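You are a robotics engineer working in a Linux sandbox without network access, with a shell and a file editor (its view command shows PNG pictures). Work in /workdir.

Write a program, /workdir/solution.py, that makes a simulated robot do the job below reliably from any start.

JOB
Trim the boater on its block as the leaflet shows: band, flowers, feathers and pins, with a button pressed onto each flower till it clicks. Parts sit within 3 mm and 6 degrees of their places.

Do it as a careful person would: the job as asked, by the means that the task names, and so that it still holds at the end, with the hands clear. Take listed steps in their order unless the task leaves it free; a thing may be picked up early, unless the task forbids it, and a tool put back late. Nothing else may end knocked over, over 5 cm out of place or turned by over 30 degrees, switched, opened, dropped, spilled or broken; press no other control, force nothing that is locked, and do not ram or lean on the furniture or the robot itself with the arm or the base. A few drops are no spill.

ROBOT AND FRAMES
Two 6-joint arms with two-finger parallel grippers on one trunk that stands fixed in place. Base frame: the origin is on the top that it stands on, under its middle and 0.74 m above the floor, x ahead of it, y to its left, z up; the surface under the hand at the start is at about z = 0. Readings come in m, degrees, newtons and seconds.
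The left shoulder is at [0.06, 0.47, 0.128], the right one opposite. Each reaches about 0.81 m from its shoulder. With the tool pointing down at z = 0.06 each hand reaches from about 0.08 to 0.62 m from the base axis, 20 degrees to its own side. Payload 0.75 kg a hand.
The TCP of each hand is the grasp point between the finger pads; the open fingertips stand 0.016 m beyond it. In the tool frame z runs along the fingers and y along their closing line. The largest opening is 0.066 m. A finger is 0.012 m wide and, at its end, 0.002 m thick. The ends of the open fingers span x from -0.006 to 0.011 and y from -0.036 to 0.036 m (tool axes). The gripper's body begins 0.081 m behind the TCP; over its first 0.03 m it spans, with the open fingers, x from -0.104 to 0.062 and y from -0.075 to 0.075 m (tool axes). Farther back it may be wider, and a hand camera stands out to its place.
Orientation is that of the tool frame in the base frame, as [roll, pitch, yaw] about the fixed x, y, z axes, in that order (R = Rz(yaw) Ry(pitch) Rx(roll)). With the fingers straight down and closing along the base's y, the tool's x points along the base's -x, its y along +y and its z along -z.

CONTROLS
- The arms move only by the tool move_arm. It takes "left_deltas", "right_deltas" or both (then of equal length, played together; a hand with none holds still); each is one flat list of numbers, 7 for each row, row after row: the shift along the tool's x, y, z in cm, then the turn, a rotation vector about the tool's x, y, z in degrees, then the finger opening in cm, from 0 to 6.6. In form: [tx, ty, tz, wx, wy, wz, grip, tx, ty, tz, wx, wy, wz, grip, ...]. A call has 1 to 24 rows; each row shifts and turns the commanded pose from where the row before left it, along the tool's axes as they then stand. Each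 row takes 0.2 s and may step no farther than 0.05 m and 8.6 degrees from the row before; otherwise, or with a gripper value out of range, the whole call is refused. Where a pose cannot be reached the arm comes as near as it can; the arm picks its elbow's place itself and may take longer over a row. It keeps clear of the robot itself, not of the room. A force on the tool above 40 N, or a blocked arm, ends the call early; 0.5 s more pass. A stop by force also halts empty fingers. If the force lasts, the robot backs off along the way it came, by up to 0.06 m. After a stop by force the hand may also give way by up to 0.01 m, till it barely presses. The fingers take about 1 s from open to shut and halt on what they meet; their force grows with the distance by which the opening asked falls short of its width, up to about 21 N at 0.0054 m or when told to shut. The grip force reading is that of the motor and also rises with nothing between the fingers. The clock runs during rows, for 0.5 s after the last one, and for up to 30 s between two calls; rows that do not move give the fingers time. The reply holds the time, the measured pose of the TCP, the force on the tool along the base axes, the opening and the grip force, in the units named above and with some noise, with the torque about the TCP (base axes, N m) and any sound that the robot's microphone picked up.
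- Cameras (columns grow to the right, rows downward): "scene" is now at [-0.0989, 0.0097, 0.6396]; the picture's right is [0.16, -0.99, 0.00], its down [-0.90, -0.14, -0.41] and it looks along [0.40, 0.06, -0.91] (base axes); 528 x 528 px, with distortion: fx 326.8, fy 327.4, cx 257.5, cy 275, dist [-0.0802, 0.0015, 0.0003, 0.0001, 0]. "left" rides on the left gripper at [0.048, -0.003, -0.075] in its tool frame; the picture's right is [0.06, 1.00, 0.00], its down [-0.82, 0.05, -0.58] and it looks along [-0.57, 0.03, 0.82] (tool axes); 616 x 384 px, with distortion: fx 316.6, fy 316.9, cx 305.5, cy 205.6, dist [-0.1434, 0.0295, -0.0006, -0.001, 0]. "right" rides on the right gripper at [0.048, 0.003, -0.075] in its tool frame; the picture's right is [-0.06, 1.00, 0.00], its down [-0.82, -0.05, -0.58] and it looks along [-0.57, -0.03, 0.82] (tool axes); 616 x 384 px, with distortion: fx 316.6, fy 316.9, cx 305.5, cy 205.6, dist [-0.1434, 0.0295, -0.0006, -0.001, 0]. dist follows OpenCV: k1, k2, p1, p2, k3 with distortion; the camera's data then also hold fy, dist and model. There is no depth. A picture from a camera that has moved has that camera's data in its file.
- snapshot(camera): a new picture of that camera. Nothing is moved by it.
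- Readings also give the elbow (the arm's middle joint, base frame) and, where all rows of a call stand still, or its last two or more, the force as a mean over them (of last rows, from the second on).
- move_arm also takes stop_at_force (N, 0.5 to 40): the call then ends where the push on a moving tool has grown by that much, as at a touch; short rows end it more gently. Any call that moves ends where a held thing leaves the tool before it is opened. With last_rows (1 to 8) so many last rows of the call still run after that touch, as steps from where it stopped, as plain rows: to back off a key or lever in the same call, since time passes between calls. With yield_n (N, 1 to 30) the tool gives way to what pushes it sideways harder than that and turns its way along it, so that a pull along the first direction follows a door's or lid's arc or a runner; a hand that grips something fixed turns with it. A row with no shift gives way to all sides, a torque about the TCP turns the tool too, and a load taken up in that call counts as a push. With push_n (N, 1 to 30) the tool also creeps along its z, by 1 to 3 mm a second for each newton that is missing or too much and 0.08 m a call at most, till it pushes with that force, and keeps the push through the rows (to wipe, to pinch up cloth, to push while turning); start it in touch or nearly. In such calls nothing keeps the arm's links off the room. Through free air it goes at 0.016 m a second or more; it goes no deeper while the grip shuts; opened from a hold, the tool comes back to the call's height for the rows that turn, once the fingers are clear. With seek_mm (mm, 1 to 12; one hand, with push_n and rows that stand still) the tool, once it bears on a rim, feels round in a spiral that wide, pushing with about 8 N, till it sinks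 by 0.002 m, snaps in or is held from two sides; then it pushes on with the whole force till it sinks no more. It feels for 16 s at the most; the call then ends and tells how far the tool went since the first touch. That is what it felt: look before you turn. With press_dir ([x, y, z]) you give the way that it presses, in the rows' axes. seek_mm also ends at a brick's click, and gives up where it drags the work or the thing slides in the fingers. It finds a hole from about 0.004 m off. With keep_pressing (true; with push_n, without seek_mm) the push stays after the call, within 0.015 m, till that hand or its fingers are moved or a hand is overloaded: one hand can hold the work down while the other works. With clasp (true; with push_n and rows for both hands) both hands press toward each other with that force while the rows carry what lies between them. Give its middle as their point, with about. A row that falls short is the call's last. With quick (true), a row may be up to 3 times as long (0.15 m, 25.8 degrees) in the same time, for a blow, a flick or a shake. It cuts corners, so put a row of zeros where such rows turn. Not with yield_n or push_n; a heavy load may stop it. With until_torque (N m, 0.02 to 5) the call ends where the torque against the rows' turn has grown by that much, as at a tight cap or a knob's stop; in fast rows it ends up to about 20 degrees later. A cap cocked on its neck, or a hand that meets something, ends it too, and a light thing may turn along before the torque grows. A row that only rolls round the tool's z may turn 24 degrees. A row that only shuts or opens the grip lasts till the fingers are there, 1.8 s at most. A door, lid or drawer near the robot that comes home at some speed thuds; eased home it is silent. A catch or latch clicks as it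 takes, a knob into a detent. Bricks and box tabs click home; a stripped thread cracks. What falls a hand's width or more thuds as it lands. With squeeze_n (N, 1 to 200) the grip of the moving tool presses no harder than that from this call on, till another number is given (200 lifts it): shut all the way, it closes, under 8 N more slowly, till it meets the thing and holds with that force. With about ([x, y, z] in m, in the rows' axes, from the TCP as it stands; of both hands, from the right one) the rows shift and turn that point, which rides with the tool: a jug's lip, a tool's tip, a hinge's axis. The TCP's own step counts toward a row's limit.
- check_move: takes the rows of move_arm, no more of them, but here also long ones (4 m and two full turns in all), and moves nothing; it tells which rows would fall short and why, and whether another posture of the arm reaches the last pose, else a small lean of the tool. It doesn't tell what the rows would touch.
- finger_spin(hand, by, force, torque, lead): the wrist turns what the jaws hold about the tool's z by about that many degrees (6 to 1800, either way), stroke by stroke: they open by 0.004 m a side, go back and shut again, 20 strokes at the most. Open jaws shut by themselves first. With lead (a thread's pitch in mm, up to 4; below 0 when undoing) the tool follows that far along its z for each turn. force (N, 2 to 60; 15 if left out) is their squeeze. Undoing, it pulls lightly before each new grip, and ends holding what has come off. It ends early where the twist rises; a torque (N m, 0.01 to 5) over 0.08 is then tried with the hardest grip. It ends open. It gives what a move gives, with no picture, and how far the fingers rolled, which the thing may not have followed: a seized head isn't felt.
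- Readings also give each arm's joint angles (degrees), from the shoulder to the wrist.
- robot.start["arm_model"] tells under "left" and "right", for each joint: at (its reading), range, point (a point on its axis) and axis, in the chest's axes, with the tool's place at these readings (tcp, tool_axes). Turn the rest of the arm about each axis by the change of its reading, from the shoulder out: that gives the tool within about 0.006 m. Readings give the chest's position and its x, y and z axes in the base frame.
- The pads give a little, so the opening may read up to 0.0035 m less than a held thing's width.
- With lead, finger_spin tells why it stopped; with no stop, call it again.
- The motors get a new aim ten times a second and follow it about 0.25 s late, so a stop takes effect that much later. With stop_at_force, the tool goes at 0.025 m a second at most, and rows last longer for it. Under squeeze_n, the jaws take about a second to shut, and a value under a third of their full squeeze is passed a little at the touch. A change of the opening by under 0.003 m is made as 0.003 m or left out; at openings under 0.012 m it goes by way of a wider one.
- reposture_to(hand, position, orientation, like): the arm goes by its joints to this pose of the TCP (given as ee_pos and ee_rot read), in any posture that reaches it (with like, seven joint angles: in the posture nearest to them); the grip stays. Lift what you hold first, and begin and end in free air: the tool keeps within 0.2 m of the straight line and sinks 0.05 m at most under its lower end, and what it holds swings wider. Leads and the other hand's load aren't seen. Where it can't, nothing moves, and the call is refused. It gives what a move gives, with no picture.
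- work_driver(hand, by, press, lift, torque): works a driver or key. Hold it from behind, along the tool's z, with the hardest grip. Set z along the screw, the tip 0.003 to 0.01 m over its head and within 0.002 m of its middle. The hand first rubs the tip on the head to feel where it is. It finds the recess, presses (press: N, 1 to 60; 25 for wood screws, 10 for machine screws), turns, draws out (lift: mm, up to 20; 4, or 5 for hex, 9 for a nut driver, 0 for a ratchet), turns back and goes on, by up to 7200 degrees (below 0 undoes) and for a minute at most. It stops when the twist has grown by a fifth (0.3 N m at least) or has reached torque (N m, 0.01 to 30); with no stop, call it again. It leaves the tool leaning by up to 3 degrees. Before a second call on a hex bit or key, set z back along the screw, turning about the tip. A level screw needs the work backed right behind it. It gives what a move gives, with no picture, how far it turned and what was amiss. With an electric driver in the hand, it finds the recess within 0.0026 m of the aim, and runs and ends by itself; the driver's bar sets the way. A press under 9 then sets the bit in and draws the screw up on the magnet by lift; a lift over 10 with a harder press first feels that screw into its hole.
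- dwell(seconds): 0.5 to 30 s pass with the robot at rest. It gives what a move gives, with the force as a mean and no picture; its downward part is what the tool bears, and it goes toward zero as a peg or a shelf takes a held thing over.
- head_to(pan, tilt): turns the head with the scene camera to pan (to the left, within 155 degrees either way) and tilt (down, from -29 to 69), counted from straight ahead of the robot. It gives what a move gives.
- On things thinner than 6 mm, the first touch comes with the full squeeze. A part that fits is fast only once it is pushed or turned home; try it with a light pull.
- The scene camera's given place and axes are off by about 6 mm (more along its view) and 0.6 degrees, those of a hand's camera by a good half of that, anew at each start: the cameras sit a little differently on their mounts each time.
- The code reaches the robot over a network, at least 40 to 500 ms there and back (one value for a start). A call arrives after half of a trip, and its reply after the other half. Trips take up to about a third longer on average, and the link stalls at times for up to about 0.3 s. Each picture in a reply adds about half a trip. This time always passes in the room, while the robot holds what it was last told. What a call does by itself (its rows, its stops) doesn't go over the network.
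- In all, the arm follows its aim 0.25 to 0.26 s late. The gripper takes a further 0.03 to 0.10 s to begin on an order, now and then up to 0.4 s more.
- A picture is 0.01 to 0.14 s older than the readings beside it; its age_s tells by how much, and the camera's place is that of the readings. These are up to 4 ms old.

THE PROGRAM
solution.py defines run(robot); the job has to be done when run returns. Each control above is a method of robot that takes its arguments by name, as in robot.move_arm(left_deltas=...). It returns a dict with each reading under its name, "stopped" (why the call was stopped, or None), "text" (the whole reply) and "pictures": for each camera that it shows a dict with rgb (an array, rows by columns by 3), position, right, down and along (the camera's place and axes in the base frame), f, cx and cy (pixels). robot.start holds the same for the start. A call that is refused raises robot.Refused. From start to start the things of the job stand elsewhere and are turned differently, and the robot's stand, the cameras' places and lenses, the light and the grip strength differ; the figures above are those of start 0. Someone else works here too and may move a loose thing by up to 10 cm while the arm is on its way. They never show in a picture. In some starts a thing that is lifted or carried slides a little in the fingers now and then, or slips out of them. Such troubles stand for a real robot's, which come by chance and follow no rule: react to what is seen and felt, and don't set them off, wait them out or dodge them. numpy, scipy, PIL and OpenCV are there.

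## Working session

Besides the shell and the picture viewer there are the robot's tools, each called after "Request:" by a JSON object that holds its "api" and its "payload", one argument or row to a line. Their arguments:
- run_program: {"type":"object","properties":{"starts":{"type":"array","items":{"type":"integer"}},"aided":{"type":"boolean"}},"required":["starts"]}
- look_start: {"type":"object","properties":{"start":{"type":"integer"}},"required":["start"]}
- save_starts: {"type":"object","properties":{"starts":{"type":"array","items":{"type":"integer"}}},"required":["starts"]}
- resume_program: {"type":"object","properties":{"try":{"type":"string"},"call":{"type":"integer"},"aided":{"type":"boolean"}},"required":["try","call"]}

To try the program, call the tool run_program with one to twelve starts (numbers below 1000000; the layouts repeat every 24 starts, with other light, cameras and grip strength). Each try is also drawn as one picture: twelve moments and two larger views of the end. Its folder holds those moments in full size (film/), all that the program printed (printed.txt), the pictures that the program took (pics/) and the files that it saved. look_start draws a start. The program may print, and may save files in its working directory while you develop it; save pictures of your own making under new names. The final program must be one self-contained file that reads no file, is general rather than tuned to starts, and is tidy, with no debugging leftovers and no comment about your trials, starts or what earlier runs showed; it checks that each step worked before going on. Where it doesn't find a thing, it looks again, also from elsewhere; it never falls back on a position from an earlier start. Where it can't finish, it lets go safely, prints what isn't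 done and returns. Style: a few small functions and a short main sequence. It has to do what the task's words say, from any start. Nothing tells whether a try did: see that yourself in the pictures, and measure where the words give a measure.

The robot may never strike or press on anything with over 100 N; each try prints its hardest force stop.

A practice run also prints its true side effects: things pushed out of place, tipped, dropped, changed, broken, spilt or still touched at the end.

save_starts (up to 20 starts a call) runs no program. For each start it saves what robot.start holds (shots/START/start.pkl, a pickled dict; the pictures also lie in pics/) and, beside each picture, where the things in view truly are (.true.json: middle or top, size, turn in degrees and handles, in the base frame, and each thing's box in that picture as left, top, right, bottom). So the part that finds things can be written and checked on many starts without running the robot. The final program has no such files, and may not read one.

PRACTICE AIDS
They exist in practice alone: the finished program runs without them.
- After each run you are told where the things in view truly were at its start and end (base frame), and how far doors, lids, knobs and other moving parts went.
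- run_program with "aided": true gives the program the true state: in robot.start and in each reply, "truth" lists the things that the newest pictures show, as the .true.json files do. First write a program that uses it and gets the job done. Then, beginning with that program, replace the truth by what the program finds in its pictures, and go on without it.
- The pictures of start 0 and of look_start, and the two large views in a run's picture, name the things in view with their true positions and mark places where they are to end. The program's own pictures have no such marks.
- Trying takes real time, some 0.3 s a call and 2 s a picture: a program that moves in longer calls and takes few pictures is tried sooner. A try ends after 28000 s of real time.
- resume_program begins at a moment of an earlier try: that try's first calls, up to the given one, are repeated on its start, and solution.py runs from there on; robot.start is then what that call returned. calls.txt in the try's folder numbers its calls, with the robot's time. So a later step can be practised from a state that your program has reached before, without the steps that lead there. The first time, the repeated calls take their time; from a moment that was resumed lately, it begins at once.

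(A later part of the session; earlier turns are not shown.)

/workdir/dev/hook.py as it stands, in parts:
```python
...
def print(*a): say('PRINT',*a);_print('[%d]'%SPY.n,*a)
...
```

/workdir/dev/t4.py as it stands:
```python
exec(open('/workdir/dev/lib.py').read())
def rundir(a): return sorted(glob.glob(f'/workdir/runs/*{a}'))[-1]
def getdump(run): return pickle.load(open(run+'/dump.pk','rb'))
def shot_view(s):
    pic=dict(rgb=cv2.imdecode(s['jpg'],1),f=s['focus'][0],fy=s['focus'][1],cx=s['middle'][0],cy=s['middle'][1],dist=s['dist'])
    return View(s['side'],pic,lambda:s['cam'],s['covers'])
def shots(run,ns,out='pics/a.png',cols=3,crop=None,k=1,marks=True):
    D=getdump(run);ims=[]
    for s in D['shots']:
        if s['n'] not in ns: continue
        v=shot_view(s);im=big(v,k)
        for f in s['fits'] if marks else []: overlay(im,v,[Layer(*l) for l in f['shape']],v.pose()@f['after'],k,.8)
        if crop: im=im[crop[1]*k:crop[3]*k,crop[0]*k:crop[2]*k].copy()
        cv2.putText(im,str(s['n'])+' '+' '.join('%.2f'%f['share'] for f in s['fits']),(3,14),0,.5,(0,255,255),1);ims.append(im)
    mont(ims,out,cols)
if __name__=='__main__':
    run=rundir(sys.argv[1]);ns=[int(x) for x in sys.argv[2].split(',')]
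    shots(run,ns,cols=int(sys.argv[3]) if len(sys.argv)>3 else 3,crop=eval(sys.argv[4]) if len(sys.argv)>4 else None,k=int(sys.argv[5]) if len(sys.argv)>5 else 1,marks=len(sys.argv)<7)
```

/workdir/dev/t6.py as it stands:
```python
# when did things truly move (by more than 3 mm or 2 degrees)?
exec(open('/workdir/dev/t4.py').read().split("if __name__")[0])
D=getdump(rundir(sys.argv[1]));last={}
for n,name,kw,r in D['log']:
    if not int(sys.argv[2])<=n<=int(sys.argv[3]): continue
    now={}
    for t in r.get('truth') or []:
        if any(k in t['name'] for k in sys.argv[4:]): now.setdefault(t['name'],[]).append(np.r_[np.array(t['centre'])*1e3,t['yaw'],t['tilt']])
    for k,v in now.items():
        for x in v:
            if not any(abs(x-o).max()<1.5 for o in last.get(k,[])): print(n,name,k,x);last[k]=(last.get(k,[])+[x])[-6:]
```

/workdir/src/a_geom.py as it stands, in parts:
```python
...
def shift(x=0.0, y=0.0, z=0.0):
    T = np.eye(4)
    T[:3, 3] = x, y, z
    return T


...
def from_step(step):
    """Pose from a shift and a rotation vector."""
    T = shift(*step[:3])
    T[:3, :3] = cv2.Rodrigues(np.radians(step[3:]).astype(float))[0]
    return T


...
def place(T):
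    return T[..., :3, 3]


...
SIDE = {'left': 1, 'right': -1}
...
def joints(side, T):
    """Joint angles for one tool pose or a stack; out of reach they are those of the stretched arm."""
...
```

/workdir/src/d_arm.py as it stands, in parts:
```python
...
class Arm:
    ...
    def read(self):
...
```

View /workdir/pics/a.png

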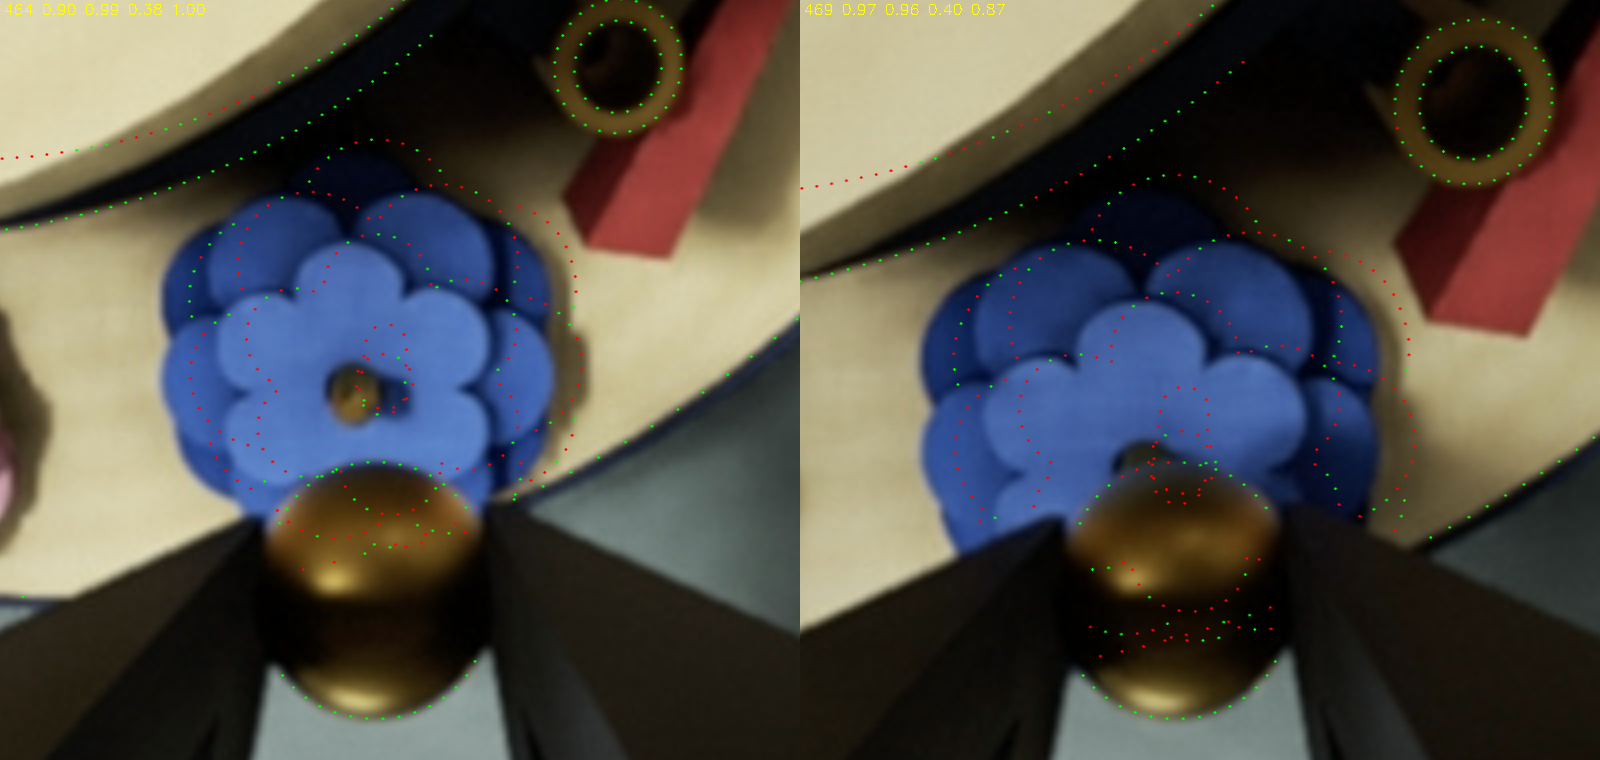

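```bash
cd /workdir && L(){ awk -F'[][]' -v a=$2 -v b=$3 '$2>=a && $2<=b' runs/027_start$1/log.txt | cut -c1-${4:-200}; }; L 61 66 100 | grep -v descend; echo ...; L 61 186 222; echo; L 104 145 162 | grep -v descend
```

```text
[67]    first l 1.00(1.0) 0.95(3.0) band [ 94.8 132.4  -0.2] yaw -174.9 tilt 0.9 TRUE [ 87. 132.  13.] -175.0 0
[67] GRIP band left 2 2.9
[69]    glance l 1.00(0.7) 0.95(0.5) band [ 95.1 132.5  -0.1] yaw -174.9 tilt 0.7 TRUE [ 87. 132.  13.] -175.0 0
[75]  closed 48.1 [-0.   0.3  0.3 -0.3 -0.   0.2]
[77]   !! move_arm stopped in row 6 (left hand): the held thing left the tool; the commanded pose is now the 
[77] PRINT the left arm was stopped: stopped in row 6 (left hand): the held thing left the tool; the commanded pose is now the measured one; trying again
[82] survey hath(298,-28) holh(366,235) eas0(630,263) eas1(457,-253) eas2(438,-691) banb(104,129) redf(130,-157) yelf(243,-343) pinf(195,-242) bluf(58,-208) redb(451,2) yelb(151,-360) pinb(303,-371) b
[82] GRIP band left 2 3.1
[85]    first l 1.00(0.8) 0.91(0.6) band [103.6 128.9  -0.1] yaw -173.3 tilt 0.1 TRUE [ 94. 128.  13.] -173.0 0
[85] GRIP band left 2 4.3
[87]    glance l 1.00(1.0) 0.95(0.5) band [103.6 128.8  -0.1] yaw -173.2 tilt 0.1 TRUE [ 94. 128.  13.] -173.0 0
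[93]  closed 48.1 [ 0.2  0.3  0.2 -0.6  0.2  0.3]
[96]    hold l 1.00(0.5) 0.96(0.3) band [104.8 128.   69.3] yaw -173.6 tilt 0.4 TRUE [ 95. 128.  83.] -174.0 0 | in hand [-0.1  0.2  0.2 -0.7  0.4  0.2] w48.1
...
[186]    descend left -0.2 [ 0.2 -0.4  0.2 -0.2  0.3  0.1] [0.7, 0.2, 1.9]
[187]  closed 39.3 [ 0.4 -0.   0.3 -0.1 -0.4 -0.1]
[190]    hold r 0.00(0.0) 0.00(0.0) 0.93(1.4) yellow flower [ 244.  -339.8   76.9] yaw -90.2 tilt 2.0 TRUE [ 236. -342.   82.] -90.0 1 | in hand [-0.6  0.1  1.2  0.2  0.1  0. ] w39.3
[194]    hold r 0.98(0.6) 0.92(0.5) 0.94(0.8) yellow flower [201.7   1.1  74.1] yaw -28.4 tilt 6.9 TRUE [196.   0.  78.] -28.0 8 | in hand [ 0.5  0.   0.9 -0.  -6.5 -0.5] w39.3
[198]    descend left 0.7 [-0.4 -0.1 -0.8 -0.6 -0.2 -0.1] [-0.1, 1.7, 4.2]
[199]    hold r 1.00(0.1) 0.77(0.2) 0.93(0.1) yellow flower [202.    1.8  55.7] yaw -28.3 tilt 0.7 TRUE [196.   1.  60.] -28.0 2 | in hand [ 0.5 -0.   0.8 -0.3 -6.8 -0.7] w39.3
[201]    descend left 0.2 [ 0.3  0.3 -0.2 -0.2 -0.3  0.1] [0.1, 1.3, 2.4]
[202]    hold r 0.98(0.1) 0.93(0.1) 0.90(0.1) yellow flower [201.7   2.6  48.3] yaw -28.3 tilt 0.5 TRUE [196.   2.  52.] -28.0 2 | in hand [ 0.6 -0.   0.7 -0.4 -6.8 -0.6] w39.3
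[205]    descend left -0.0 [ 0.3  0.   0.1  0.2 -0.2  0.3] [0.4, 1.2, 4.2]
[206]    hold r 0.93(0.4) 0.94(1.2) 0.95(2.7) yellow flower [201.5   2.4  35.2] yaw -28.2 tilt 2.6 TRUE [196.   1.  40.] -28.0 4 | in hand [ 0.4  0.1  3.2  2.2 -6.2 -0.1] w39.3
[211]   !! move_arm stopped in row 3 (right hand): the force on the tool passed its limit at 67 N (the reading
[211] PRINT the right arm was stopped: stopped in row 3 (right hand): the force on the tool passed its limit at 67 N (the readings are from after the stop); the commanded pose is now the measured one;
[214] PRINT the yellow flower has slipped; trying again
[219] survey hath(298,-28) holh(366,235) eas0(631,263) eas1(457,-253) eas2(437,-691) yelf(435,0) pinf(195,-242) bluf(59,-208) redb(151,-360) yelb(303,-371) pinb(399,-252) blub(460,2)
[219] PRINT there is no way to take the yellow flower; trying again
[220] survey hath(298,-28) holh(366,235) eas0(631,263) eas1(457,-253) eas2(437,-691) yelf? pinf(195,-242) bluf(59,-207) redb(151,-360) yelb(302,-371) pinb(399,-252) blub(453,2)
[222] survey hath(296,-27) holh(363,239) eas0(629,265) eas1(456,-253) eas2(439,-692) yelf? pinf(193,-240) bluf(56,-206) redb(398,-252) yelb(148,-360) pinb(302,-371) blub(452,3)

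[145]    glance l 0.86(0.2) 0.41(0.0) 0.95(0.2) yellow flower [124.9 -10.    1. ] yaw 60.1 tilt 0.4 TRUE [134. -10.   6.] 120.0 0
[151]  closed 38.7 [ 0.2  0.1  0.5  0.5  0.  -0.1]
[153]   !! move_arm stopped in row 7 (left hand): the held thing left the tool; the commanded pose is now the 
[153] PRINT the left arm was stopped: stopped in row 7 (left hand): the held thing left the tool; the commanded pose is now the measured one; trying again
[158] survey hath(332,68) holh(422,404) eas0(482,-600) eas1(663,360) eas2(484,-115) yelf(122,-11) pinf(184,-262) bluf(97,-96) redb(364,-87) yelb(456,-245) pinb(234,-133) blub(282,-144)
[158] GRIP yellow flower left 0 4.0
[161]    first l 0.00(0.0) 1.00(1.2) 0.98(1.9) yellow flower [122.8 -11.9   0.1] yaw 59.2 tilt 0.0 TRUE [133. -10.   6.] 119.0 0
[161] GRIP yellow flower left 0 2.9
```

```bash
cd /workdir && cat dev/t5.py | head -20; python3 dev/t5.py 027_start61 202 214; python3 dev/t6.py 027_start61 200 216 yellow red boater; python3 dev/t4.py 027_start61 202,206,214 3
```

```text
exec(open('/workdir/dev/t4.py').read().split("if __name__")[0])
run=rundir(sys.argv[1]);a,b=int(sys.argv[2]),int(sys.argv[3]);names=sys.argv[4:]
np.set_printoptions(precision=1,suppress=True,linewidth=220)
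for n,name,kw,r in getdump(run)['log']:
    if a<=n<=b:
        tr=' '.join(f"{t['name'][-8:]} {np.array(t['centre'])*1e3} {t['yaw']} {t['tilt']}" for t in r.get('truth') or [] if any(x in t['name'] for x in names))
        h=[s for s in SIDE if s+'_deltas' in kw]
        if h:
            h=h[0];d=np.reshape(kw[h+'_deltas'],(-1,7))
            print(n,h[0],len(d),'p',np.array(r[h+'_ee_pos'])*1e3,np.array(r[h+'_ee_rot']),'w %.1f'%(r[h+'_gripper_width']*1e3),'F',r[h+'_wrist_force'],r.get('stopped') or '',r.get('heard') or '',tr)
        else: print(n,name,tr)
202 snapshot 
203 r 5 p [208.1 -11.1  61.1] [-177.    -5.2  153.4] w 39.1 F [0.5, 0.0, 6.9]   
204 r 5 p [207.4 -12.2  52.1] [-176.4   -5.3  153.4] w 39.3 F [-0.5, -1.1, 2.7]   
205 r 4 p [207.4 -12.1  48.7] [-176.5   -5.3  153.3] w 39.3 F [0.4, 1.2, 4.2]   
206 snapshot 
207 r 4 p [207.2 -12.1  45.3] [-176.4   -5.3  154. ] w 39.3 F [0.0, 0.6, 3.8]   
208 r 4 p [206.8 -11.9  42.8] [-176.6   -5.   153.8] w 39.3 F [-0.6, 2.0, 5.3]   
209 r 3 p [206.1 -12.3  41.4] [-176.7   -5.   154. ] w 39.3 F [0.7, 3.4, 3.9]   
210 r 3 p [206.4 -12.5  41. ] [-176.7   -4.6  153.7] w 39.3 F [-2.4, -3.4, 3.0]   
211 r 3 p [179.1   9.6  54.5] [179.5  -7.8 164.1] w 45.8 F [-0.3, -1.5, -3.5] stopped in row 3 (right hand): the force on the tool passed its limit at 67 N (the readings are from after the stop); the commanded pose is now the measured one  
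212 r 5 p [167.1  13.1  55.8] [179.4  -8.  165.1] w 19.9 F [-0.3, -0.8, -3.5]   
213 r 10 p [158.   17.6  99.3] [179.1  -8.4 166.3] w 0.0 F [-0.3, 3.2, -5.1]   
214 r 8 p [199.6  -6.6 100.1] [-175.2   -5.6  154.3] w 0.0 F [-2.8, -6.3, -0.7]   
200 move_arm red felt flower [228.  56.  31.  92.   0.]
200 move_arm yellow felt flower [196.   0.  55. -28.   2.]
200 move_arm plain boater [292. -30.  55. -88.   0.]
201 move_arm yellow felt flower [196.   2.  52. -28.   2.]
203 move_arm yellow felt flower [196.   3.  49. -28.   2.]
204 move_arm yellow felt flower [195.   1.  43. -28.   4.]
205 move_arm yellow felt flower [196.   1.  40. -28.   4.]
207 move_arm yellow felt flower [196.   1.  36. -27.   4.]
208 move_arm yellow felt flower [195.   1.  34. -27.   3.]
209 move_arm yellow felt flower [195.   1.  33. -27.   0.]
211 move_arm red felt flower [229.  56.  31. 101.   0.]
211 move_arm yellow felt flower [195.   1.  31. 126.   0.]
```

View /workdir/pics/a.png

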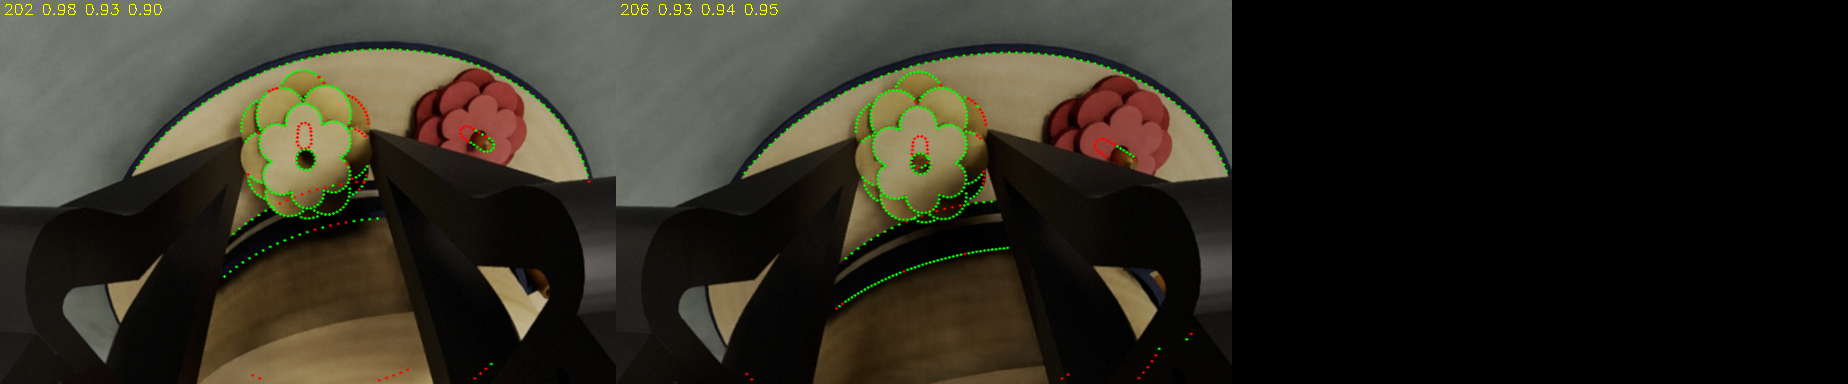

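```bash
cd /workdir && cat > dev/t10.py <<'E'
exec(open('/workdir/dev/t4.py').read().split("if __name__")[0])
D=getdump(rundir(sys.argv[1]));a,b=int(sys.argv[2]),int(sys.argv[3])
for n,name,kw,r in D['log']:
    if a<=n<=b and name=='move_arm':
        h=[s for s in SIDE if s+'_deltas' in kw][0]
        print(n,h[0],len(kw[h+'_deltas'])//7,np.array(r[h+'_ee_pos'])*1e3,r[h+'_ee_rot'],np.delete(r[h+'_joint angles'],2),{k:str(v)[:330] for k,v in r.items() if not k.startswith(('left_','right_','chest','head','truth','time','stops')) and v})
E
python3 dev/t10.py 027_start100 640 647; python3 dev/t10.py 027_start103 617 629;  python3 dev/t10.py 027_start50 717 728; L(){ awk -F'[][]' -v a=$2 -v b=$3 '$2>=a && $2<=b' runs/027_start$1/log.txt | cut -c1-${4:-200}; }; L 103 615 630; L 50 715 730
```

```text
640 l 8 [416.8 477.3 252.5] [177.2, 43.8, -106.5] [ 21.4  -1.3  97.6 -43.2  91.6  97.8] {"left joints allow a turn about the tool's z of": '[270.0, -70.0]'}
641 l 12 [411.2 287.  256. ] [-177.0, 35.6, -142.3] [ 44.2  -1.3  93.4 -35.2  80.6  84.5] {"left joints allow a turn about the tool's z of": '[260.0, -90.0]'}
642 l 23 [137.1  16.5 249.8] [173.9, 45.3, 101.4] [ 85.   -6.8 105.2 -17.4  38.3  18.4] {"left joints allow a turn about the tool's z of": '[190.0, -150.0]'}
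643 l 6 [136.5  -5.8 248. ] [175.0, 45.7, 101.2] [ 84.7  -2.9 101.2 -15.3  37.5  16.4] {"left joints allow a turn about the tool's z of": '[190.0, -160.0]'}
645 r 24 [213.2 -69.5 229.7] [171.7, 59.8, -46.2] [  45.5   13.3   91.6   59.2   89.3 -102.1] {"right joints allow a turn about the tool's z of": '[270.0, -70.0]'}
646 r 7 [186.5 -34.4 219. ] [-177.0, 64.3, -30.2] [  50.6   17.9   89.4   63.8   87.6 -109.6] {"right joints allow a turn about the tool's z of": '[280.0, -60.0]'}
647 l 5 [136.7  -7.2 249.9] [175.0, 46.0, 101.3] [ 84.7  -2.8 100.9 -15.3  37.4  16.4] {"left joints allow a turn about the tool's z of": '[190.0, -160.0]'}
617 l 8 [380.4 447.1 259.4] [-177.9, 57.2, 96.9] [ -25.2   -2.6  104.6   53.   100.2 -110.3] {"left joints allow a turn about the tool's z of": '[60.0, -280.0]'}
618 l 11 [409.1 300.6 260.1] [177.7, 52.3, 85.4] [  1.8  -0.4  99.2  52.6  84.6 -98.8] {"left joints allow a turn about the tool's z of": '[70.0, -270.0]'}
619 l 18 [246.5 -33.6 261.1] [-170.9, 59.9, 99.5] [ 60.1   5.2  96.5  53.2  33.8 -59.3] {"left joints allow a turn about the tool's z of": '[110.0, -230.0]'}
620 l 6 [258.9 -55.3 249.8] [-169.7, 59.5, 100.9] [ 60.2  10.4  91.7  53.1  33.7 -58.6] {"left joints allow a turn about the tool's z of": '[110.0, -230.0]'}
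622 r 24 [ 223.1 -124.9  225.4] [-176.7, 56.5, -171.9] [ 90.5  -2.1 110.5 -58.6  77.1 101.4] {"right joints allow a turn about the tool's z of": '[70.0, -270.0]'}
623 r 7 [174.9 -84.1 221.1] [172.0, 60.1, -174.2] [ 98.8   1.  110.  -63.7  74.6 110.3] {"right joints allow a turn about the tool's z of": '[60.0, -280.0]'}
624 l 5 [259.6 -56.2 250.9] [-169.9, 59.7, 100.8] [ 60.2  10.5  91.4  53.1  33.6 -58.6] {"left joints allow a turn about the tool's z of": '[110.0, -230.0]'}
625 l 6 [258.3 -57.3 250.1] [-168.6, 61.0, 101.6] [ 60.1  10.5  92.4  57.1  32.9 -62.3] {"left joints allow a turn about the tool's z of": '[110.0, -240.0]'}
627 r 6 [190.8 -92.3 227.5] [173.9, 59.0, -174.0] [ 96.1  -0.4 109.6 -62.1  74.5 107. ] {"right joints allow a turn about the tool's z of": '[60.0, -280.0]'}
717 l 16 [262.1  20.2 252. ] [-171.3, 57.9, 98.2] [ 53.4  -0.4 104.2  56.5  39.7 -66.7] {"left joints allow a turn about the tool's z of": '[110.0, -240.0]'}
718 l 6 [264.2  14.4 256. ] [-171.2, 58.3, 98.0] [ 53.4   0.6 102.4  56.4  40.1 -66.4] {"left joints allow a turn about the tool's z of": '[110.0, -240.0]'}
720 r 24 [ 294.6 -142.1  247.1] [-161.5, 51.8, -150.0] [ 76.4  -6.5 109.7 -56.2  65.8  74.9] {"right joints allow a turn about the tool's z of": '[100.0, -250.0]'}
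721 r 11 [159.7 -16.2 230.8] [-177.9, 63.1, -142.4] [ 97.5   2.5 107.7 -70.5  56.9  96.5] {"right joints allow a turn about the tool's z of": '[70.0, -270.0]'}
722 l 5 [264.6  13.4 256.5] [-171.2, 58.4, 97.8] [ 53.5   0.8 102.1  56.4  40.2 -66.4] {"left joints allow a turn about the tool's z of": '[110.0, -240.0]'}
723 l 6 [264.2  13.6 255.7] [-171.2, 58.4, 97.7] [ 53.5   0.8 102.3  56.6  40.2 -66.7] {"left joints allow a turn about the tool's z of": '[100.0, -240.0]'}
725 r 6 [179.6 -22.2 234.9] [-177.4, 62.2, -144.0] [ 94.6   1.8 107.2 -68.6  56.6  93.9] {"right joints allow a turn about the tool's z of": '[80.0, -270.0]'}
727 r 7 [215.8  -6.2 204.9] [-176.9, 61.5, -143.7] [ 88.7   6.5 106.9 -71.7  50.1  96.1] {"right joints allow a turn about the tool's z of": '[80.0, -270.0]'}
[616]    hold l 0.95(0.8) 0.85(0.2) 0.72(5.2) green feather [392.2 444.8  84.9] yaw -87.3 tilt 3.8 TRUE [390. 433. 126.] -86.0 1 | in hand [-4.3 -1.7  2.  -0.4  3.3 -0.9] w3.5
[616]  meeting 19 5.3 [250. -60. 170.] -90.00000000000001
[621]    hold l 0.00(0.0) 0.00(0.0) 0.00(0.0) 0.00(0.0) 0.71(3.8) green feather [250.3 -56.9 169. ] yaw -89.8 tilt 1.8 TRUE [251. -68. 208.] -88.0 4 | in hand [-6.4 -1.5  3.  -0.4  5.  -0.8] w3.5
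[623] PRINT the right arm did not get there; trying again
[624]  meeting 19 4.6 [250. -60. 170.] -90.00000000000001
[626]    hold l 0.00(0.0) 0.00(0.0) 0.77(4.0) green feather [248.8 -59.3 169.8] yaw -90.4 tilt 1.5 TRUE [249. -71. 209.] -89.0 5 | in hand [-8.  -1.5  3.6 -0.4  6.2 -1. ] w3.5
[628]    glance r 0.00(0.0) 0.00(0.0) 0.30(0.0) green feather [248.8 -59.1 169.7] yaw -90.3 tilt 1.5 TRUE [249. -71. 209.] -89.0 5
[629]    glance r 0.00(0.0) 0.00(0.0) 0.39(0.0) green feather [248.8 -59.1 169.7] yaw -90.3 tilt 1.5 TRUE [249. -71. 209.] -88.0 5
[629] PRINT the right hand does not see the green feather; trying again
[630]  meeting 19 4.7 [250. -60. 170.] -90.00000000000001
[719]    hold l 0.00(0.0) 0.00(0.0) 0.89(0.7) purple feather [250.2   0.1 170.8] yaw -90.0 tilt 0.1 TRUE [252.  -1. 210.] -89.0 0 | in hand [-1.2 -1.2  1.5  0.1  0.8 -0.6] w3.2
[721] PRINT the right arm did not get there; trying again
[722]  meeting 21 3.6 [250.   0. 170.] -90.00000000000001
[724]    hold l 0.00(0.0) 0.00(0.0) 0.92(0.7) purple feather [250.1  -0.5 170.5] yaw -90.2 tilt 0.1 TRUE [252.  -2. 210.] -89.0 0 | in hand [-1.4 -1.2  1.6  0.2  0.8 -0.5] w3.2
[726]    glance r 0.00(0.0) 0.00(0.0) 0.86(3.2) purple feather [250.   -2.5 168.7] yaw -90.2 tilt 0.7 TRUE [251.  -2. 210.] -89.0 0
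[728]    glance r 0.00(0.0) 0.00(0.0) 0.83(0.6) purple feather [249.9  -2.2 168.4] yaw -89.9 tilt 0.8 TRUE [251.  -1. 210.] -89.0 0
```

```bash
cd /workdir && cat > dev/t11.py <<'E'
# commanded minus measured joints after each call
exec(open('/workdir/dev/t4.py').read().split("if __name__")[0])
D=getdump(rundir(sys.argv[1]));a,b,side=int(sys.argv[2]),int(sys.argv[3]),sys.argv[4]
def P(r):
    T=shift(*np.multiply(r[side+'_ee_pos'],1e3));T[:3,:3]=Rotation.from_euler('xyz',r[side+'_ee_rot'],degrees=True).as_matrix();return T
C=P(D['start']);t=0
for n,name,kw,r in D['log']:
    if side+'_deltas' in kw:
        rows=np.reshape(kw[side+'_deltas'],(-1,7))
        for d in rows: C=C@from_step(np.r_[d[:3]*10,d[3:6]])
        if r['stopped']: C=P(r)
        if a<=n<=b: print(n,len(rows),'%.1fs'%(r['time']-t),place(P(r)),joints(side,P(r)),'cmd-meas',joints(side,C)-joints(side,P(r)),[k for k in r if 'reach' in k or 'short' in k])
    t=r.get('time',t)
E
python3 dev/t11.py 027_start50 700 728 right; python3 dev/t11.py 027_start100 500 646 right | tail -7
```

```text
701 24 6.7s [ 236.6 -449.3  235.9] [ -3.9 -32.4 118.7   9.4  97.7 -30.2] cmd-meas [ 1.3 -0.6 -0.4 -1.3 -0.1  1.7] []
702 9 2.4s [ 203.8 -497.8  261.7] [ -9.4 -41.4 118.1  -1.2 101.  -12. ] cmd-meas [ 2.7 -0.  -0.6 -1.4  0.3  2.6] []
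720 24 5.9s [ 294.6 -142.1  247.1] [ 76.5  -6.5 109.7 -56.3  65.9  75.1] cmd-meas [-0.1  1.1 -0.8 -0.3 -0.6  0.2] []
721 11 2.9s [159.7 -16.2 230.8] [ 97.5   2.5 107.8 -70.5  56.9  96.6] cmd-meas [-0.3  0.7 -0.9  0.4 -0.5 -0.2] []
725 6 2.2s [179.6 -22.2 234.9] [ 94.7   1.8 107.3 -68.7  56.7  94.1] cmd-meas [-0.6 -0.4 -0.7  0.7 -0.7 -0.6] []
727 7 2.5s [215.8  -6.2 204.9] [ 88.8   6.5 106.8 -71.6  50.2  96.1] cmd-meas [-0.5  0.8 -0.5 -0.1 -0.9  0.4] []
549 3 1.3s [280.7  34.1  65.2] [65.6 43.8 53.6  2.2 82.  36.9] cmd-meas [ 0.   2.5 -0.6 -0.1  0.2 -0.1] []
550 3 1.2s [280.7  34.   64.5] [65.6 43.9 53.5  2.2 82.1 36.9] cmd-meas [ 0.   2.9 -0.2 -0.2  0.1 -0.1] []
551 11 2.9s [280.7  34.9 107.1] [65.6 43.2 46.6  2.2 89.6 36.8] cmd-meas [-0.  -0.8 -0.6  0.   0.1 -0. ] []
552 24 5.5s [ 263.9 -471.   282. ] [ -4.  -29.3 107.2   3.8 100.6  -7.6] cmd-meas [ 2.1 -0.1 -0.1 -1.3  0.1  2. ] []
553 9 2.4s [ 201.4 -497.4  266.7] [-16.5 -41.1 117.    4.  102.7 -15.9] cmd-meas [ 3.3 -0.4  0.2 -1.5 -0.2  3.3] []
645 24 6.0s [213.2 -69.5 229.7] [  45.4   13.3   91.6   59.2   89.3 -102. ] cmd-meas [ 0.4  1.1 -0.8  0.2 -0.7 -0.4] []
646 7 2.0s [186.5 -34.4 219. ] [  50.5   17.9   89.4   63.8   87.7 -109.6] cmd-meas [ 0.3  1.  -0.8  0.4 -0.2 -0.2] []
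```

```bash
cd /workdir && L(){ awk -F'[][]' -v a=$2 -v b=$3 '$2>=a && $2<=b' runs/027_start$1/log.txt | cut -c1-${4:-200}; }; L 50 575 712 | sed 's/green feather//'; grep -h "rest.*band" runs/027_start*/log.txt | cut -c1-170
```

```text
[575]    rest 1.00(0.7) 0.53(0.0) 0.94(1.3) second pin [274.7  63.9  50.3] yaw -91.9 tilt 2.0 TRUE [275.  65.  61.] -94.0 0 off [ 0.7  0.   0.2 -0.1 -1.7 -0.5]
[575]  let go hat [293. -30.  55.] -90.0 0 band [293. -34.  38.] -91.0 0
[575] GRIP  left 3 9.4
[580]    first l 0.92(0.2) 0.99(0.9) 0.93(1.2)  [370.4 372.4  27.6] yaw -89.7 tilt 0.2 TRUE [371. 372.  70.] -90.0 0
[580] GRIP  left 3 8.0
[582]    glance l 0.88(0.7) 0.91(0.3) 0.89(0.3)  [370.3 372.4  27.6] yaw -89.8 tilt 0.1 TRUE [371. 372.  70.] -90.0 0
[585]    descend left -2.6 [ 2.2 -0.1  1.3 -0.1  0.6  0.2] [0.8, 0.8, 2.2]
[586]  closed 3.2 [ 0.8  0.1  3.4 -0.1 -0.6  0.1]
[589]    hold l 0.93(0.5) 0.82(0.2) 0.78(1.8)  [369.5 374.4  86.8] yaw -90.1 tilt 1.3 TRUE [370. 373. 128.] -89.0 1 | in hand [-0.  -1.3  4.1 -0.2  0.2 -0.3] w3.2
[589]  meeting 21 4.2 [250. -60. 170.] -105.0
[594]    hold l 0.00(0.0) 0.00(0.0) 0.82(2.5)  [249.3 -59.2 170.9] yaw -105.1 tilt 1.6 TRUE [250. -62. 210.] -104.0 1 | in hand [-2.2 -1.1  4.6  0.   1.7 -0.6] w3.2
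[597]    glance r 0.00(0.0) 0.00(0.0) 0.91(5.1)  [248.4 -63.9 169. ] yaw -105.1 tilt 0.4 TRUE [250. -63. 211.] -104.0 1
[599]    glance r 0.00(0.0) 0.00(0.0) 0.74(0.4)  [248.5 -64.1 169. ] yaw -105.0 tilt 0.4 TRUE [250. -63. 211.] -104.0 1
[605]    descend left -0.2 [ 0.2  0.9 -0.1 -0.5  0.2  0.2] [1.0, 1.2, -1.3]
[606]  closed 8.9 [ 0.1 -0.  -0.3  0.2 -0.1 -0. ]
[616]    hold r 0.86(0.9) 0.97(2.1) 0.79(1.5)  [ 271.4 -125.9  106.4] yaw -0.2 tilt 1.2 TRUE [ 272. -122.  148.] -1.0 1 | in hand [ 1.  -1.1 -0.1 -0.   0.4  1. ] w6.2
[620]    descend left 0.2 [-0.4  0.4  0.4  0.3 -0.2 -0.4] [1.2, 0.4, 2.3]
[621]    hold r 0.86(0.5) 0.91(0.5) 0.69(0.0) 0.72(0.0) 0.69(3.1)  [ 271.2 -126.4   83.7] yaw -0.9 tilt 2.8 TRUE [ 270. -121.  125.] -2.0 1 | in hand [ 2.2 -3.5 -0.  -2.7 -0.6  1.4] w6.2
[625]    descend left 0.1 [-0.6  0.3  0.7  0.   1.5  0.4] [1.7, 0.1, 1.5]
[626]    hold r 0.81(0.4) 0.88(0.2) 0.74(0.3)  [ 269.8 -123.1   76.2] yaw -0.8 tilt 0.5 TRUE [ 269. -119.  118.] -2.0 1 | in hand [ 1.8 -2.7 -0.  -1.6  0.   1.9] w6.2
[629]    descend left 12.9 [-12.4  -2.1  -4.2   0.1  -0.6   1. ] [0.1, -1.1, 5.4]
[630]    hold r 0.86(0.1) 0.87(0.3) 0.69(0.0) 0.68(0.0) 0.69(0.4)  [ 270.4 -120.5   72.1] yaw -3.2 tilt 3.3 TRUE [ 271. -116.  113.] -5.0 3 | in hand [ 1.1 -2.1  0.2 -4.8 -0.4  0.5] w6.5
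[632]    hold r 0.84(0.2) 0.91(0.2) 0.78(0.9)  [ 272.9 -119.6   90.9] yaw -3.1 tilt 2.6 TRUE [ 272. -115.  132.] -5.0 2 | in hand [ 1.4 -2.   0.3 -4.2 -0.4  0.6] w6.2
[634]    descend left -1.0 [-0.2  0.   2.1 -0.4  3.3 -0.1] [-0.6, -0.3, 1.3]
[635]    hold r 0.88(0.1) 0.91(0.2) 0.76(1.8)  [ 271.  -124.1   81.7] yaw -0.4 tilt 4.3 TRUE [ 269. -118.  123.] -3.0 4 | in hand [ 2.  -3.   0.3 -5.  -1.1  0.9] w6.2
[639]    descend left -0.4 [-0.9  0.3  2.2 -0.2  3.4  0.2] [-2.6, -2.0, 0.8]
[640]    hold r 0.81(0.2) 0.88(0.1) 0.68(0.0) 0.66(0.0) 0.68(2.0)  [ 270.  -123.8   75.6] yaw 0.2 tilt 4.2 TRUE [ 268. -118.  117.] -3.0 3 | in hand [ 2.3 -3.9  0.4 -5.6 -1.5  2.2] w6.2
[644]    descend left 13.0 [-13.7  -4.5  -1.5  -0.6   2.7   1.8] [-2.6, -2.4, 3.3]
[645]    hold r 0.84(0.1) 0.87(0.1) 0.81(0.5)  [ 272.  -118.3   72. ] yaw -1.8 tilt 5.0 TRUE [ 271. -112.  113.] -6.0 4 | in hand [ 1.8 -3.   0.5 -7.3 -1.7  1.8] w6.2
[647]    hold r 0.71(0.1) 0.83(0.2) 0.82(0.8)  [ 274.3 -117.    92.3] yaw -1.9 tilt 4.9 TRUE [ 273. -111.  134.] -5.0 4 | in hand [ 1.8 -2.7  0.5 -7.3 -1.9  1.6] w6.2
[650]    descend left -0.3 [ 0.2 -0.   0.2 -0.3  0.   0.8] [-1.1, 0.8, 2.5]
[651]    hold r 0.75(0.3) 0.93(0.1) 0.85(0.8)  [ 270.5 -123.7   82.8] yaw -1.1 tilt 0.7 TRUE [ 270. -121.  124.] -5.0 1 | in hand [ 1.8 -2.4  0.5 -7.1 -2.2  1.6] w6.2
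[653]    descend left -0.8 [ 0.7 -0.4  0.3  0.   0.1  0.3] [-0.3, -0.6, 3.8]
[654]    hold r 0.83(0.2) 0.80(0.2) 0.83(3.2)  [ 272.1 -125.8   74.7] yaw -0.9 tilt 1.8 TRUE [ 271. -121.  116.] -5.0 1 | in hand [ 2.8 -4.5  0.7 -8.4 -3.   2.1] w6.2
[658]    descend left 12.7 [-11.3  -2.4  -5.7   0.3  -1.1   0.6] [0.1, 0.5, 3.1]
[659]    hold r 0.93(0.3) 0.79(0.1) 0.80(1.4)  [ 272.8 -123.5   71.6] yaw -2.0 tilt 1.4 TRUE [ 273. -121.  114.] -5.0 3 | in hand [ 2.7 -4.3  0.7 -8.3 -2.9  1.7] w6.2
[661]    hold r 0.50(0.0) 1.00(0.3) 0.82(0.2)  [ 274.9 -121.4   91.1] yaw -2.0 tilt 1.9 TRUE [ 275. -120.  133.] -6.0 3 | in hand [ 2.  -2.9  0.5 -7.5 -2.6  1.7] w6.2
[664]    descend left -0.9 [ 0.9  0.9  0.1 -0.3 -0.2  0.1] [-1.8, -1.5, 2.7]
[665]    hold r 0.80(0.0) 0.92(0.2) 0.85(0.6)  [ 269.8 -123.9   81.8] yaw -0.8 tilt 0.4 TRUE [ 269. -122.  123.] -5.0 1 | in hand [ 1.8 -2.4  0.5 -7.2 -2.6  1.9] w6.2
[668]    descend left -1.0 [ 0.9 -0.3  0.4 -0.2 -0.1  0.2] [1.0, 0.8, 2.8]
[669]    hold r 0.79(0.1) 0.80(0.3) 0.79(3.0)  [ 271.9 -125.5   74.8] yaw -0.9 tilt 1.3 TRUE [ 271. -121.  117.] -5.0 1 | in hand [ 2.7 -4.3  0.6 -8.4 -3.3  2.3] w6.2
[673]    descend left 12.5 [-11.3  -2.1  -5.    0.2  -1.6   0.6] [-0.5, -0.2, 4.1]
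[674]    hold r 0.75(0.4) 0.76(0.4) 0.79(3.0)  [ 272.8 -124.3   71.5] yaw -1.9 tilt 1.3 TRUE [ 272. -120.  114.] -6.0 1 | in hand [  3.3  -5.6   1.  -10.6  -3.8   2.1] w6.2
[676]    hold r 0.00(0.0) 1.00(0.3) 0.86(0.5)  [ 274.1 -121.4   91.2] yaw -2.5 tilt 0.9 TRUE [ 274. -119.  133.] -6.0 1 | in hand [ 2.3 -3.5  0.8 -9.5 -3.3  2. ] w6.2
[676] PRINT the  does not go home; trying again
[680]    hold r 0.00(0.0) 1.00(0.1) 0.87(0.4)  [ 271.2 -122.9  106. ] yaw -0.7 tilt 0.2 TRUE [ 271. -121.  148.] -5.0 1 | in hand [ 1.9 -2.6  0.8 -9.1 -3.3  2.9] w6.2
[683]    descend left 1.8 [-1.7 -0.2 -0.4  0.   0.1  0.4] [-0.7, -3.1, 2.6]
[684]    hold r 0.60(0.3) 0.96(0.3) 0.84(1.1)  [ 271.  -124.    84.2] yaw -1.0 tilt 0.4 TRUE [ 271. -122.  126.] -6.0 1 | in hand [ 2.  -2.7  0.8 -9.1 -3.4  3.3] w6.2
[688]    descend left 0.8 [-0.7  0.4 -0.5  0.  -0.   0.3] [-2.7, -1.2, 1.4]
[689]    hold r 0.82(0.1) 0.79(0.2) 0.87(1.3)  [ 270.6 -124.2   76.6] yaw -1.2 tilt 0.3 TRUE [ 270. -122.  118.] -6.0 1 | in hand [ 2.1 -2.9  0.8 -9.2 -3.6  3.5] w6.2
[693]    descend left 0.8 [-0.4 -0.3 -1.  -0.2 -0.4  0.5] [0.2, -0.7, 2.7]
[694]    hold r 0.82(0.3) 0.63(2.5) 0.79(1.2)  [ 271.1 -124.3   59.4] yaw -1.0 tilt 0.9 TRUE [ 271. -122.  101.] -7.0 1 | in hand [ 2.  -3.   0.9 -9.7 -3.5  3.8] w6.2
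[694]    descend left -4.7 [ 3.8  0.   3.5  0.8 -0.5  0.8] [0.2, -0.7, 2.7]
[695]    hold r 1.00(0.4) 0.76(2.3) 0.79(1.2)  [ 271.2 -124.4   59.4] yaw -0.9 tilt 1.0 TRUE [ 271. -122.  101.] -7.0 1 | in hand [ 2.1 -3.   0.9 -9.7 -3.4  3.9] w6.2
[700]    rest 0.98(0.3) 0.75(3.1) 0.92(0.6)  [ 270.7 -124.8   51.1] yaw -2.3 tilt 1.0 TRUE [ 271. -122.   93.] -4.0 0 off [-0.4  0.2 -0.1 -0.6  0.3 -1.4]
[700]  let go hat [293. -30.  55.] -90.0 0 band [293. -33.  38.] -91.0 0
[700] GRIP purple feather left 3 7.8
[704]    first l 0.95(0.3) 1.00(0.8) 0.95(0.8) purple feather [369.5 322.4  27.6] yaw -89.5 tilt 0.7 TRUE [369. 322.  70.] -90.0 0
[704] GRIP purple feather left 3 7.2
[706]    glance l 0.91(0.8) 0.85(0.3) 0.95(0.3) purple feather [369.5 322.3  27.6] yaw -89.5 tilt 0.9 TRUE [369. 322.  70.] -90.0 0
[710]    descend left -0.5 [ 0.5 -0.1  0.3 -0.1 -0.1  0.1] [0.2, 1.7, 3.6]
[711]  closed 3.2 [-0.2 -0.1  0.7 -0.1  0.1 -0. ]
[69]    rest 1.00(0.0) 0.98(0.9) band [345.5 125.7  24.6] yaw -90.7 tilt 0.3 TRUE [343. 116.  38.] -91.0 0 off [ 0.1  0.8 -0.4 -0.2  0.2 -0.6]
[555]    rest 0.97(0.7) 0.87(1.2) band [347.2 126.6  23. ] yaw -91.2 tilt 0.2 TRUE [342. 117.  38.] -91.0 0 off [-0.1  0.6 -0.9 -0.3  0.3  0.3]
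[70]    rest 1.00(0.8) 0.96(0.8) band [291.9 -24.9  24.4] yaw -89.8 tilt 0.3 TRUE [292. -34.  38.] -90.0 0 off [ 0.1  0.5 -0.6 -0.2  0.2  0.2]
[436]    rest 1.00(2.1) 0.87(2.0) band [291.7 -25.3  22.9] yaw -89.2 tilt 0.6 TRUE [292. -34.  38.] -89.0 0 off [ 0.3  0.9 -1.3  0.   0.  -0.9]
[49]    rest 0.98(0.3) 0.94(2.0) band [124.7 132.9  -1. ] yaw 179.7 tilt 0.3 TRUE [123. 136.  13.] 180.0 0 off 
[98]    rest 1.00(0.8) 0.98(0.9) band [339.1 -34.3  24.6] yaw -90.1 tilt 0.1 TRUE [342. -35.  38.] -90.0 0 off [ 0.8  0.1 -0.5 -0.   0.1  0. ]
[463]    rest 1.00(0.6) 0.87(1.4) band [340.8 -33.2  23.8] yaw -89.6 tilt 0.2 TRUE [342. -34.  38.] -90.0 0 off [ 0.7  0.7 -0.6  0.   0.   0.8]
[51]    rest 0.98(0.5) 0.69(2.3) band [ 98.2 160.1  -1.3] yaw 2.8 tilt 2.4 TRUE [ 99. 152.  13.] 5.0 0 off 
[104]    rest 1.00(0.4) 0.98(0.8) band [342.9  26.   24.5] yaw -90.4 tilt 0.5 TRUE [342.  17.  38.] -90.0 0 off [-0.1 -0.5 -0.6 -0.3  0.2 -0.1]
[529]    rest 1.00(0.5) 0.89(1.2) band [343.1  24.9  23.3] yaw -90.8 tilt 0.6 TRUE [341.  16.  38.] -91.0 0 off [-0.1  0.4 -0.9 -0.1  0.1  0.2]
[70]    rest 1.00(0.3) 0.96(1.0) band [332.3  69.   24.3] yaw -89.9 tilt 0.3 TRUE [342.  66.  38.] -90.0 0 off [ 0.5 -0.3 -0.7 -0.1  0.2 -0. ]
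[557]    rest 1.00(0.4) 0.88(1.4) band [333.2  69.6  23.3] yaw -89.8 tilt 0.5 TRUE [341.  66.  38.] -90.0 0 off [ 0.6 -0.1 -1.1 -0.3  0.2  0.1]
[72]    rest 1.00(0.1) 0.96(1.0) band [287.8 -30.7  24.5] yaw -90.2 tilt 0.5 TRUE [293. -34.  38.] -90.0 0 off [ 0.6  0.6 -0.6 -0.3  0.1  0.1]
[499]    rest 1.00(0.8) 0.90(2.2) band [292.8 -32.5  23.4] yaw -91.5 tilt 0.6 TRUE [293. -35.  38.] -91.0 0 off [ 1.6  0.9 -0.8 -0.3  0.2 -0.1]
[52]    rest 0.94(1.0) 0.92(3.2) band [ 98.1 132.7  -1.5] yaw -177.6 tilt 1.3 TRUE [ 94. 133.  13.] 178.0 0 off 
[99]    rest 1.00(0.4) 0.98(0.7) band [292.7 -29.1  24. ] yaw -90.2 tilt 0.3 TRUE [292. -33.  38.] -90.0 0 off [-0.1  0.  -0.7 -0.1  0.2 -0.3]
[64]    rest 0.24(0.0) 0.97(2.0) band [ 98.  132.7  -0.3] yaw -177.3 tilt 1.2 TRUE [ 87. 132.  13.] -175.0 0 off 
[133]    rest 1.00(0.7) 0.98(1.7) band [296.9 -29.6  24.3] yaw -88.4 tilt 0.3 TRUE [291. -35.  38.] -89.0 0 off [ 1.  -1.  -0.8  0.1  0.1 -0. ]
```

```bash
cd /workdir && for s in 50 101 102 104; do echo == $s; grep -E "hold r.*feather|closed [789]\.|meeting|left 1[0-9]\." runs/027_start$s/log.txt | sed -E 's/(green|purple) feather.*TRUE/\1/; s/hold r .* ([01]\.[0-9]+\([0-9.]+\)) /\1 /' | awk -F'[][]' '$2>560 && !($2>630 && $2<700 && "'$s'"=="50")' | cut -c1-140; done; python3 dev/t4.py 027_start50 606,616,621,626,665,669 2
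```

```text
== 50
[589]  meeting 21 4.2 [250. -60. 170.] -105.0
[606]  closed 8.9 [ 0.1 -0.  -0.3  0.2 -0.1 -0. ]
[616]    0.79(1.5) green [ 272. -122.  148.] -1.0 1 | in hand [ 1.  -1.1 -0.1 -0.   0.4  1. ] w6.2
[621]    0.69(3.1) green [ 270. -121.  125.] -2.0 1 | in hand [ 2.2 -3.5 -0.  -2.7 -0.6  1.4] w6.2
[626]    0.74(0.3) green [ 269. -119.  118.] -2.0 1 | in hand [ 1.8 -2.7 -0.  -1.6  0.   1.9] w6.2
[629]    descend left 12.9 [-12.4  -2.1  -4.2   0.1  -0.6   1. ] [0.1, -1.1, 5.4]
[630]    0.69(0.4) green [ 271. -116.  113.] -5.0 3 | in hand [ 1.1 -2.1  0.2 -4.8 -0.4  0.5] w6.5
[714]  meeting 21 4.2 [250.   0. 170.] -90.00000000000001
[722]  meeting 21 3.6 [250.   0. 170.] -90.00000000000001
[743]    0.66(2.0) purple [ 309. -121.  150.] 2.0 1 | in hand [ 0.9 -1.1  1.   1.   0.9  0.7] w6.5
[748]    0.62(0.9) purple [ 308. -120.  124.] 1.0 1 | in hand [0.1 0.1 0.8 1.7 1.5 2.4] w6.5
[752]    0.68(0.1) purple [ 310. -121.  118.] 0.0 3 | in hand [0.1 0.1 0.9 1.4 1.5 3.9] w6.5
[757]    0.67(1.2) purple [ 311. -120.  101.] -2.0 4 | in hand [ 0.5 -0.8  0.9  0.3  1.2  5.1] w6.5
[758]    0.69(0.7) purple [ 311. -120.  100.] -2.0 4 | in hand [ 0.6 -1.   0.9  0.1  1.2  5.6] w6.5
== 101
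[562]    0.62(1.1) green [ 273. -120.  125.] 3.0 2 | in hand [ 0.6 -2.4  1.5 -1.4  0.1 -2.5] w6.3
[568]    0.68(0.6) green [ 271. -120.  115.] 5.0 2 | in hand [ 0.6 -2.4  1.5 -1.5  0.2 -3. ] w6.3
[572]    0.60(1.8) green [ 269. -119.   98.] 4.0 6 | in hand [ 0.5 -3.5  1.6 -7.5 -0.4 -3.1] w5.9
[573]    0.65(2.6) green [ 269. -119.   98.] 5.0 6 | in hand [  0.7  -5.1   1.8 -11.7  -0.4  -3.4] w5.9
[608]  meeting 21 4.2 [250.   0. 170.] -90.00000000000001
[628]    0.71(2.1) purple [ 313. -122.  150.] 0.0 2 | in hand [ 1.3 -1.9  0.9 -0.7  0.1  1.1] w6.3
[633]    0.60(0.2) purple [ 311. -122.  124.] -1.0 1 | in hand [ 0.8 -1.2  0.7 -0.5  0.6  2.6] w6.3
[638]    0.62(2.2) purple [ 313. -122.  117.] -3.0 2 | in hand [ 1.7 -2.8  0.9 -2.3 -0.2  3.2] w6.3
[644]    0.65(1.2) purple [ 314. -121.  101.] -3.0 2 | in hand [ 1.6 -3.1  0.9 -2.8 -0.   3.6] w6.3
[645]    0.69(1.2) purple [ 313. -121.  100.] -3.0 2 | in hand [ 1.6 -3.3  1.  -2.8  0.   3.6] w6.3
== 102
[579]    0.81(0.6) green [ 323. -123.  147.] 0.0 2 | in hand [ 0.   0.1  0.8 -0.6  1.1  0.5] w6.2
[584]    0.88(0.2) green [ 322. -124.  124.] -1.0 0 | in hand [-0.  -0.   0.8 -0.5  0.7  0.6] w6.2
[588]    0.84(0.5) green [ 323. -123.  118.] -1.0 1 | in hand [-0.3 -0.4  0.8 -0.7  0.9  0.8] w6.2
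[595]    0.94(1.3) green [ 322. -123.   99.] 0.0 1 | in hand [-1.1 -1.2  0.8 -1.1  1.   0.5] w6.2
[596]    0.91(1.3) green [ 322. -123.   99.] 0.0 1 | in hand [-1.6 -1.7  0.9 -1.3  0.8 -0.1] w6.2
[616]  meeting 17 8.3 [250. -60. 170.] 45.0
[630]  closed 9.7 [-0.  -1.2  1.1  0.2  0.  -0. ]
[639]    0.64(0.6) purple [ 363. -123.  146.] -2.0 0 | in hand [ 0.  -0.7  0.8  0.9  0.2 -0.5] w7.5
[643]    0.68(0.6) purple [ 361. -122.  126.] -1.0 1 | in hand [ 0.  -0.3  0.7  1.2  0.2 -0.6] w7.5
[648]    0.68(0.1) purple [ 361. -122.  117.] -2.0 1 | in hand [ 0.  -0.6  0.7  0.9  0.2 -0.8] w7.5
[653]    0.57(1.0) purple [ 360. -122.   99.] -2.0 1 | in hand [-0.  -1.7  0.8  0.   0.3 -1. ] w7.5
[654]    0.55(0.6) purple [ 360. -122.   99.] -2.0 1 | in hand [-0.1 -2.1  0.8 -0.4  0.4 -0.9] w7.5
== 104
[644]  meeting 15 6.6 [150.   0. 170.] 105.00000000000001
[667]    0.85(0.5) green [319. -24. 151.] -1.0 2 | in hand [-0.6 -0.5  3.1 -0.  -0.   0.9] w7.4
[673]    0.74(0.3) green [322. -23. 126.] -2.0 1 | in hand [-1.  -0.7  3.1 -0.5  0.6  1.4] w7.4
[678]    0.82(0.3) green [323. -23. 119.] -2.0 0 | in hand [-1.  -0.9  3.2 -0.4  0.3  1.5] w7.4
[683]    0.90(1.4) green [323. -24. 101.] -3.0 1 | in hand [-1.8 -1.9  3.3 -0.8 -0.   0.5] w7.4
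[687]    0.90(0.9) green [322. -21. 104.] -1.0 1 | in hand [-2.2 -2.2  3.3 -1.6  0.6  1. ] w7.4
[709]  meeting 21 4.2 [250. -60. 170.] -105.0
[736]    0.68(1.1) purple [362. -23. 150.] 2.0 1 | in hand [ 1.  -1.5  3.6 -1.2 -0.7  2.8] w6.4
[741]    0.70(0.8) purple [360. -21. 123.] 0.0 1 | in hand [ 0.3 -0.5  3.6 -0.4  0.   3.8] w6.4
[744]    0.66(0.3) purple [362. -21. 119.] -1.0 1 | in hand [ 0.2 -0.3  3.5 -0.3  0.1  4.6] w6.4
[752]    0.64(2.0) purple [364. -21.  99.] -2.0 1 | in hand [ 1.1 -2.1  3.7 -1.4 -0.2  5.1] w6.4
[753]    0.64(1.5) purple [364. -21.  99.] -2.0 1 | in hand [ 1.6 -2.9  3.7 -2.2 -0.6  5.1] w6.4
```

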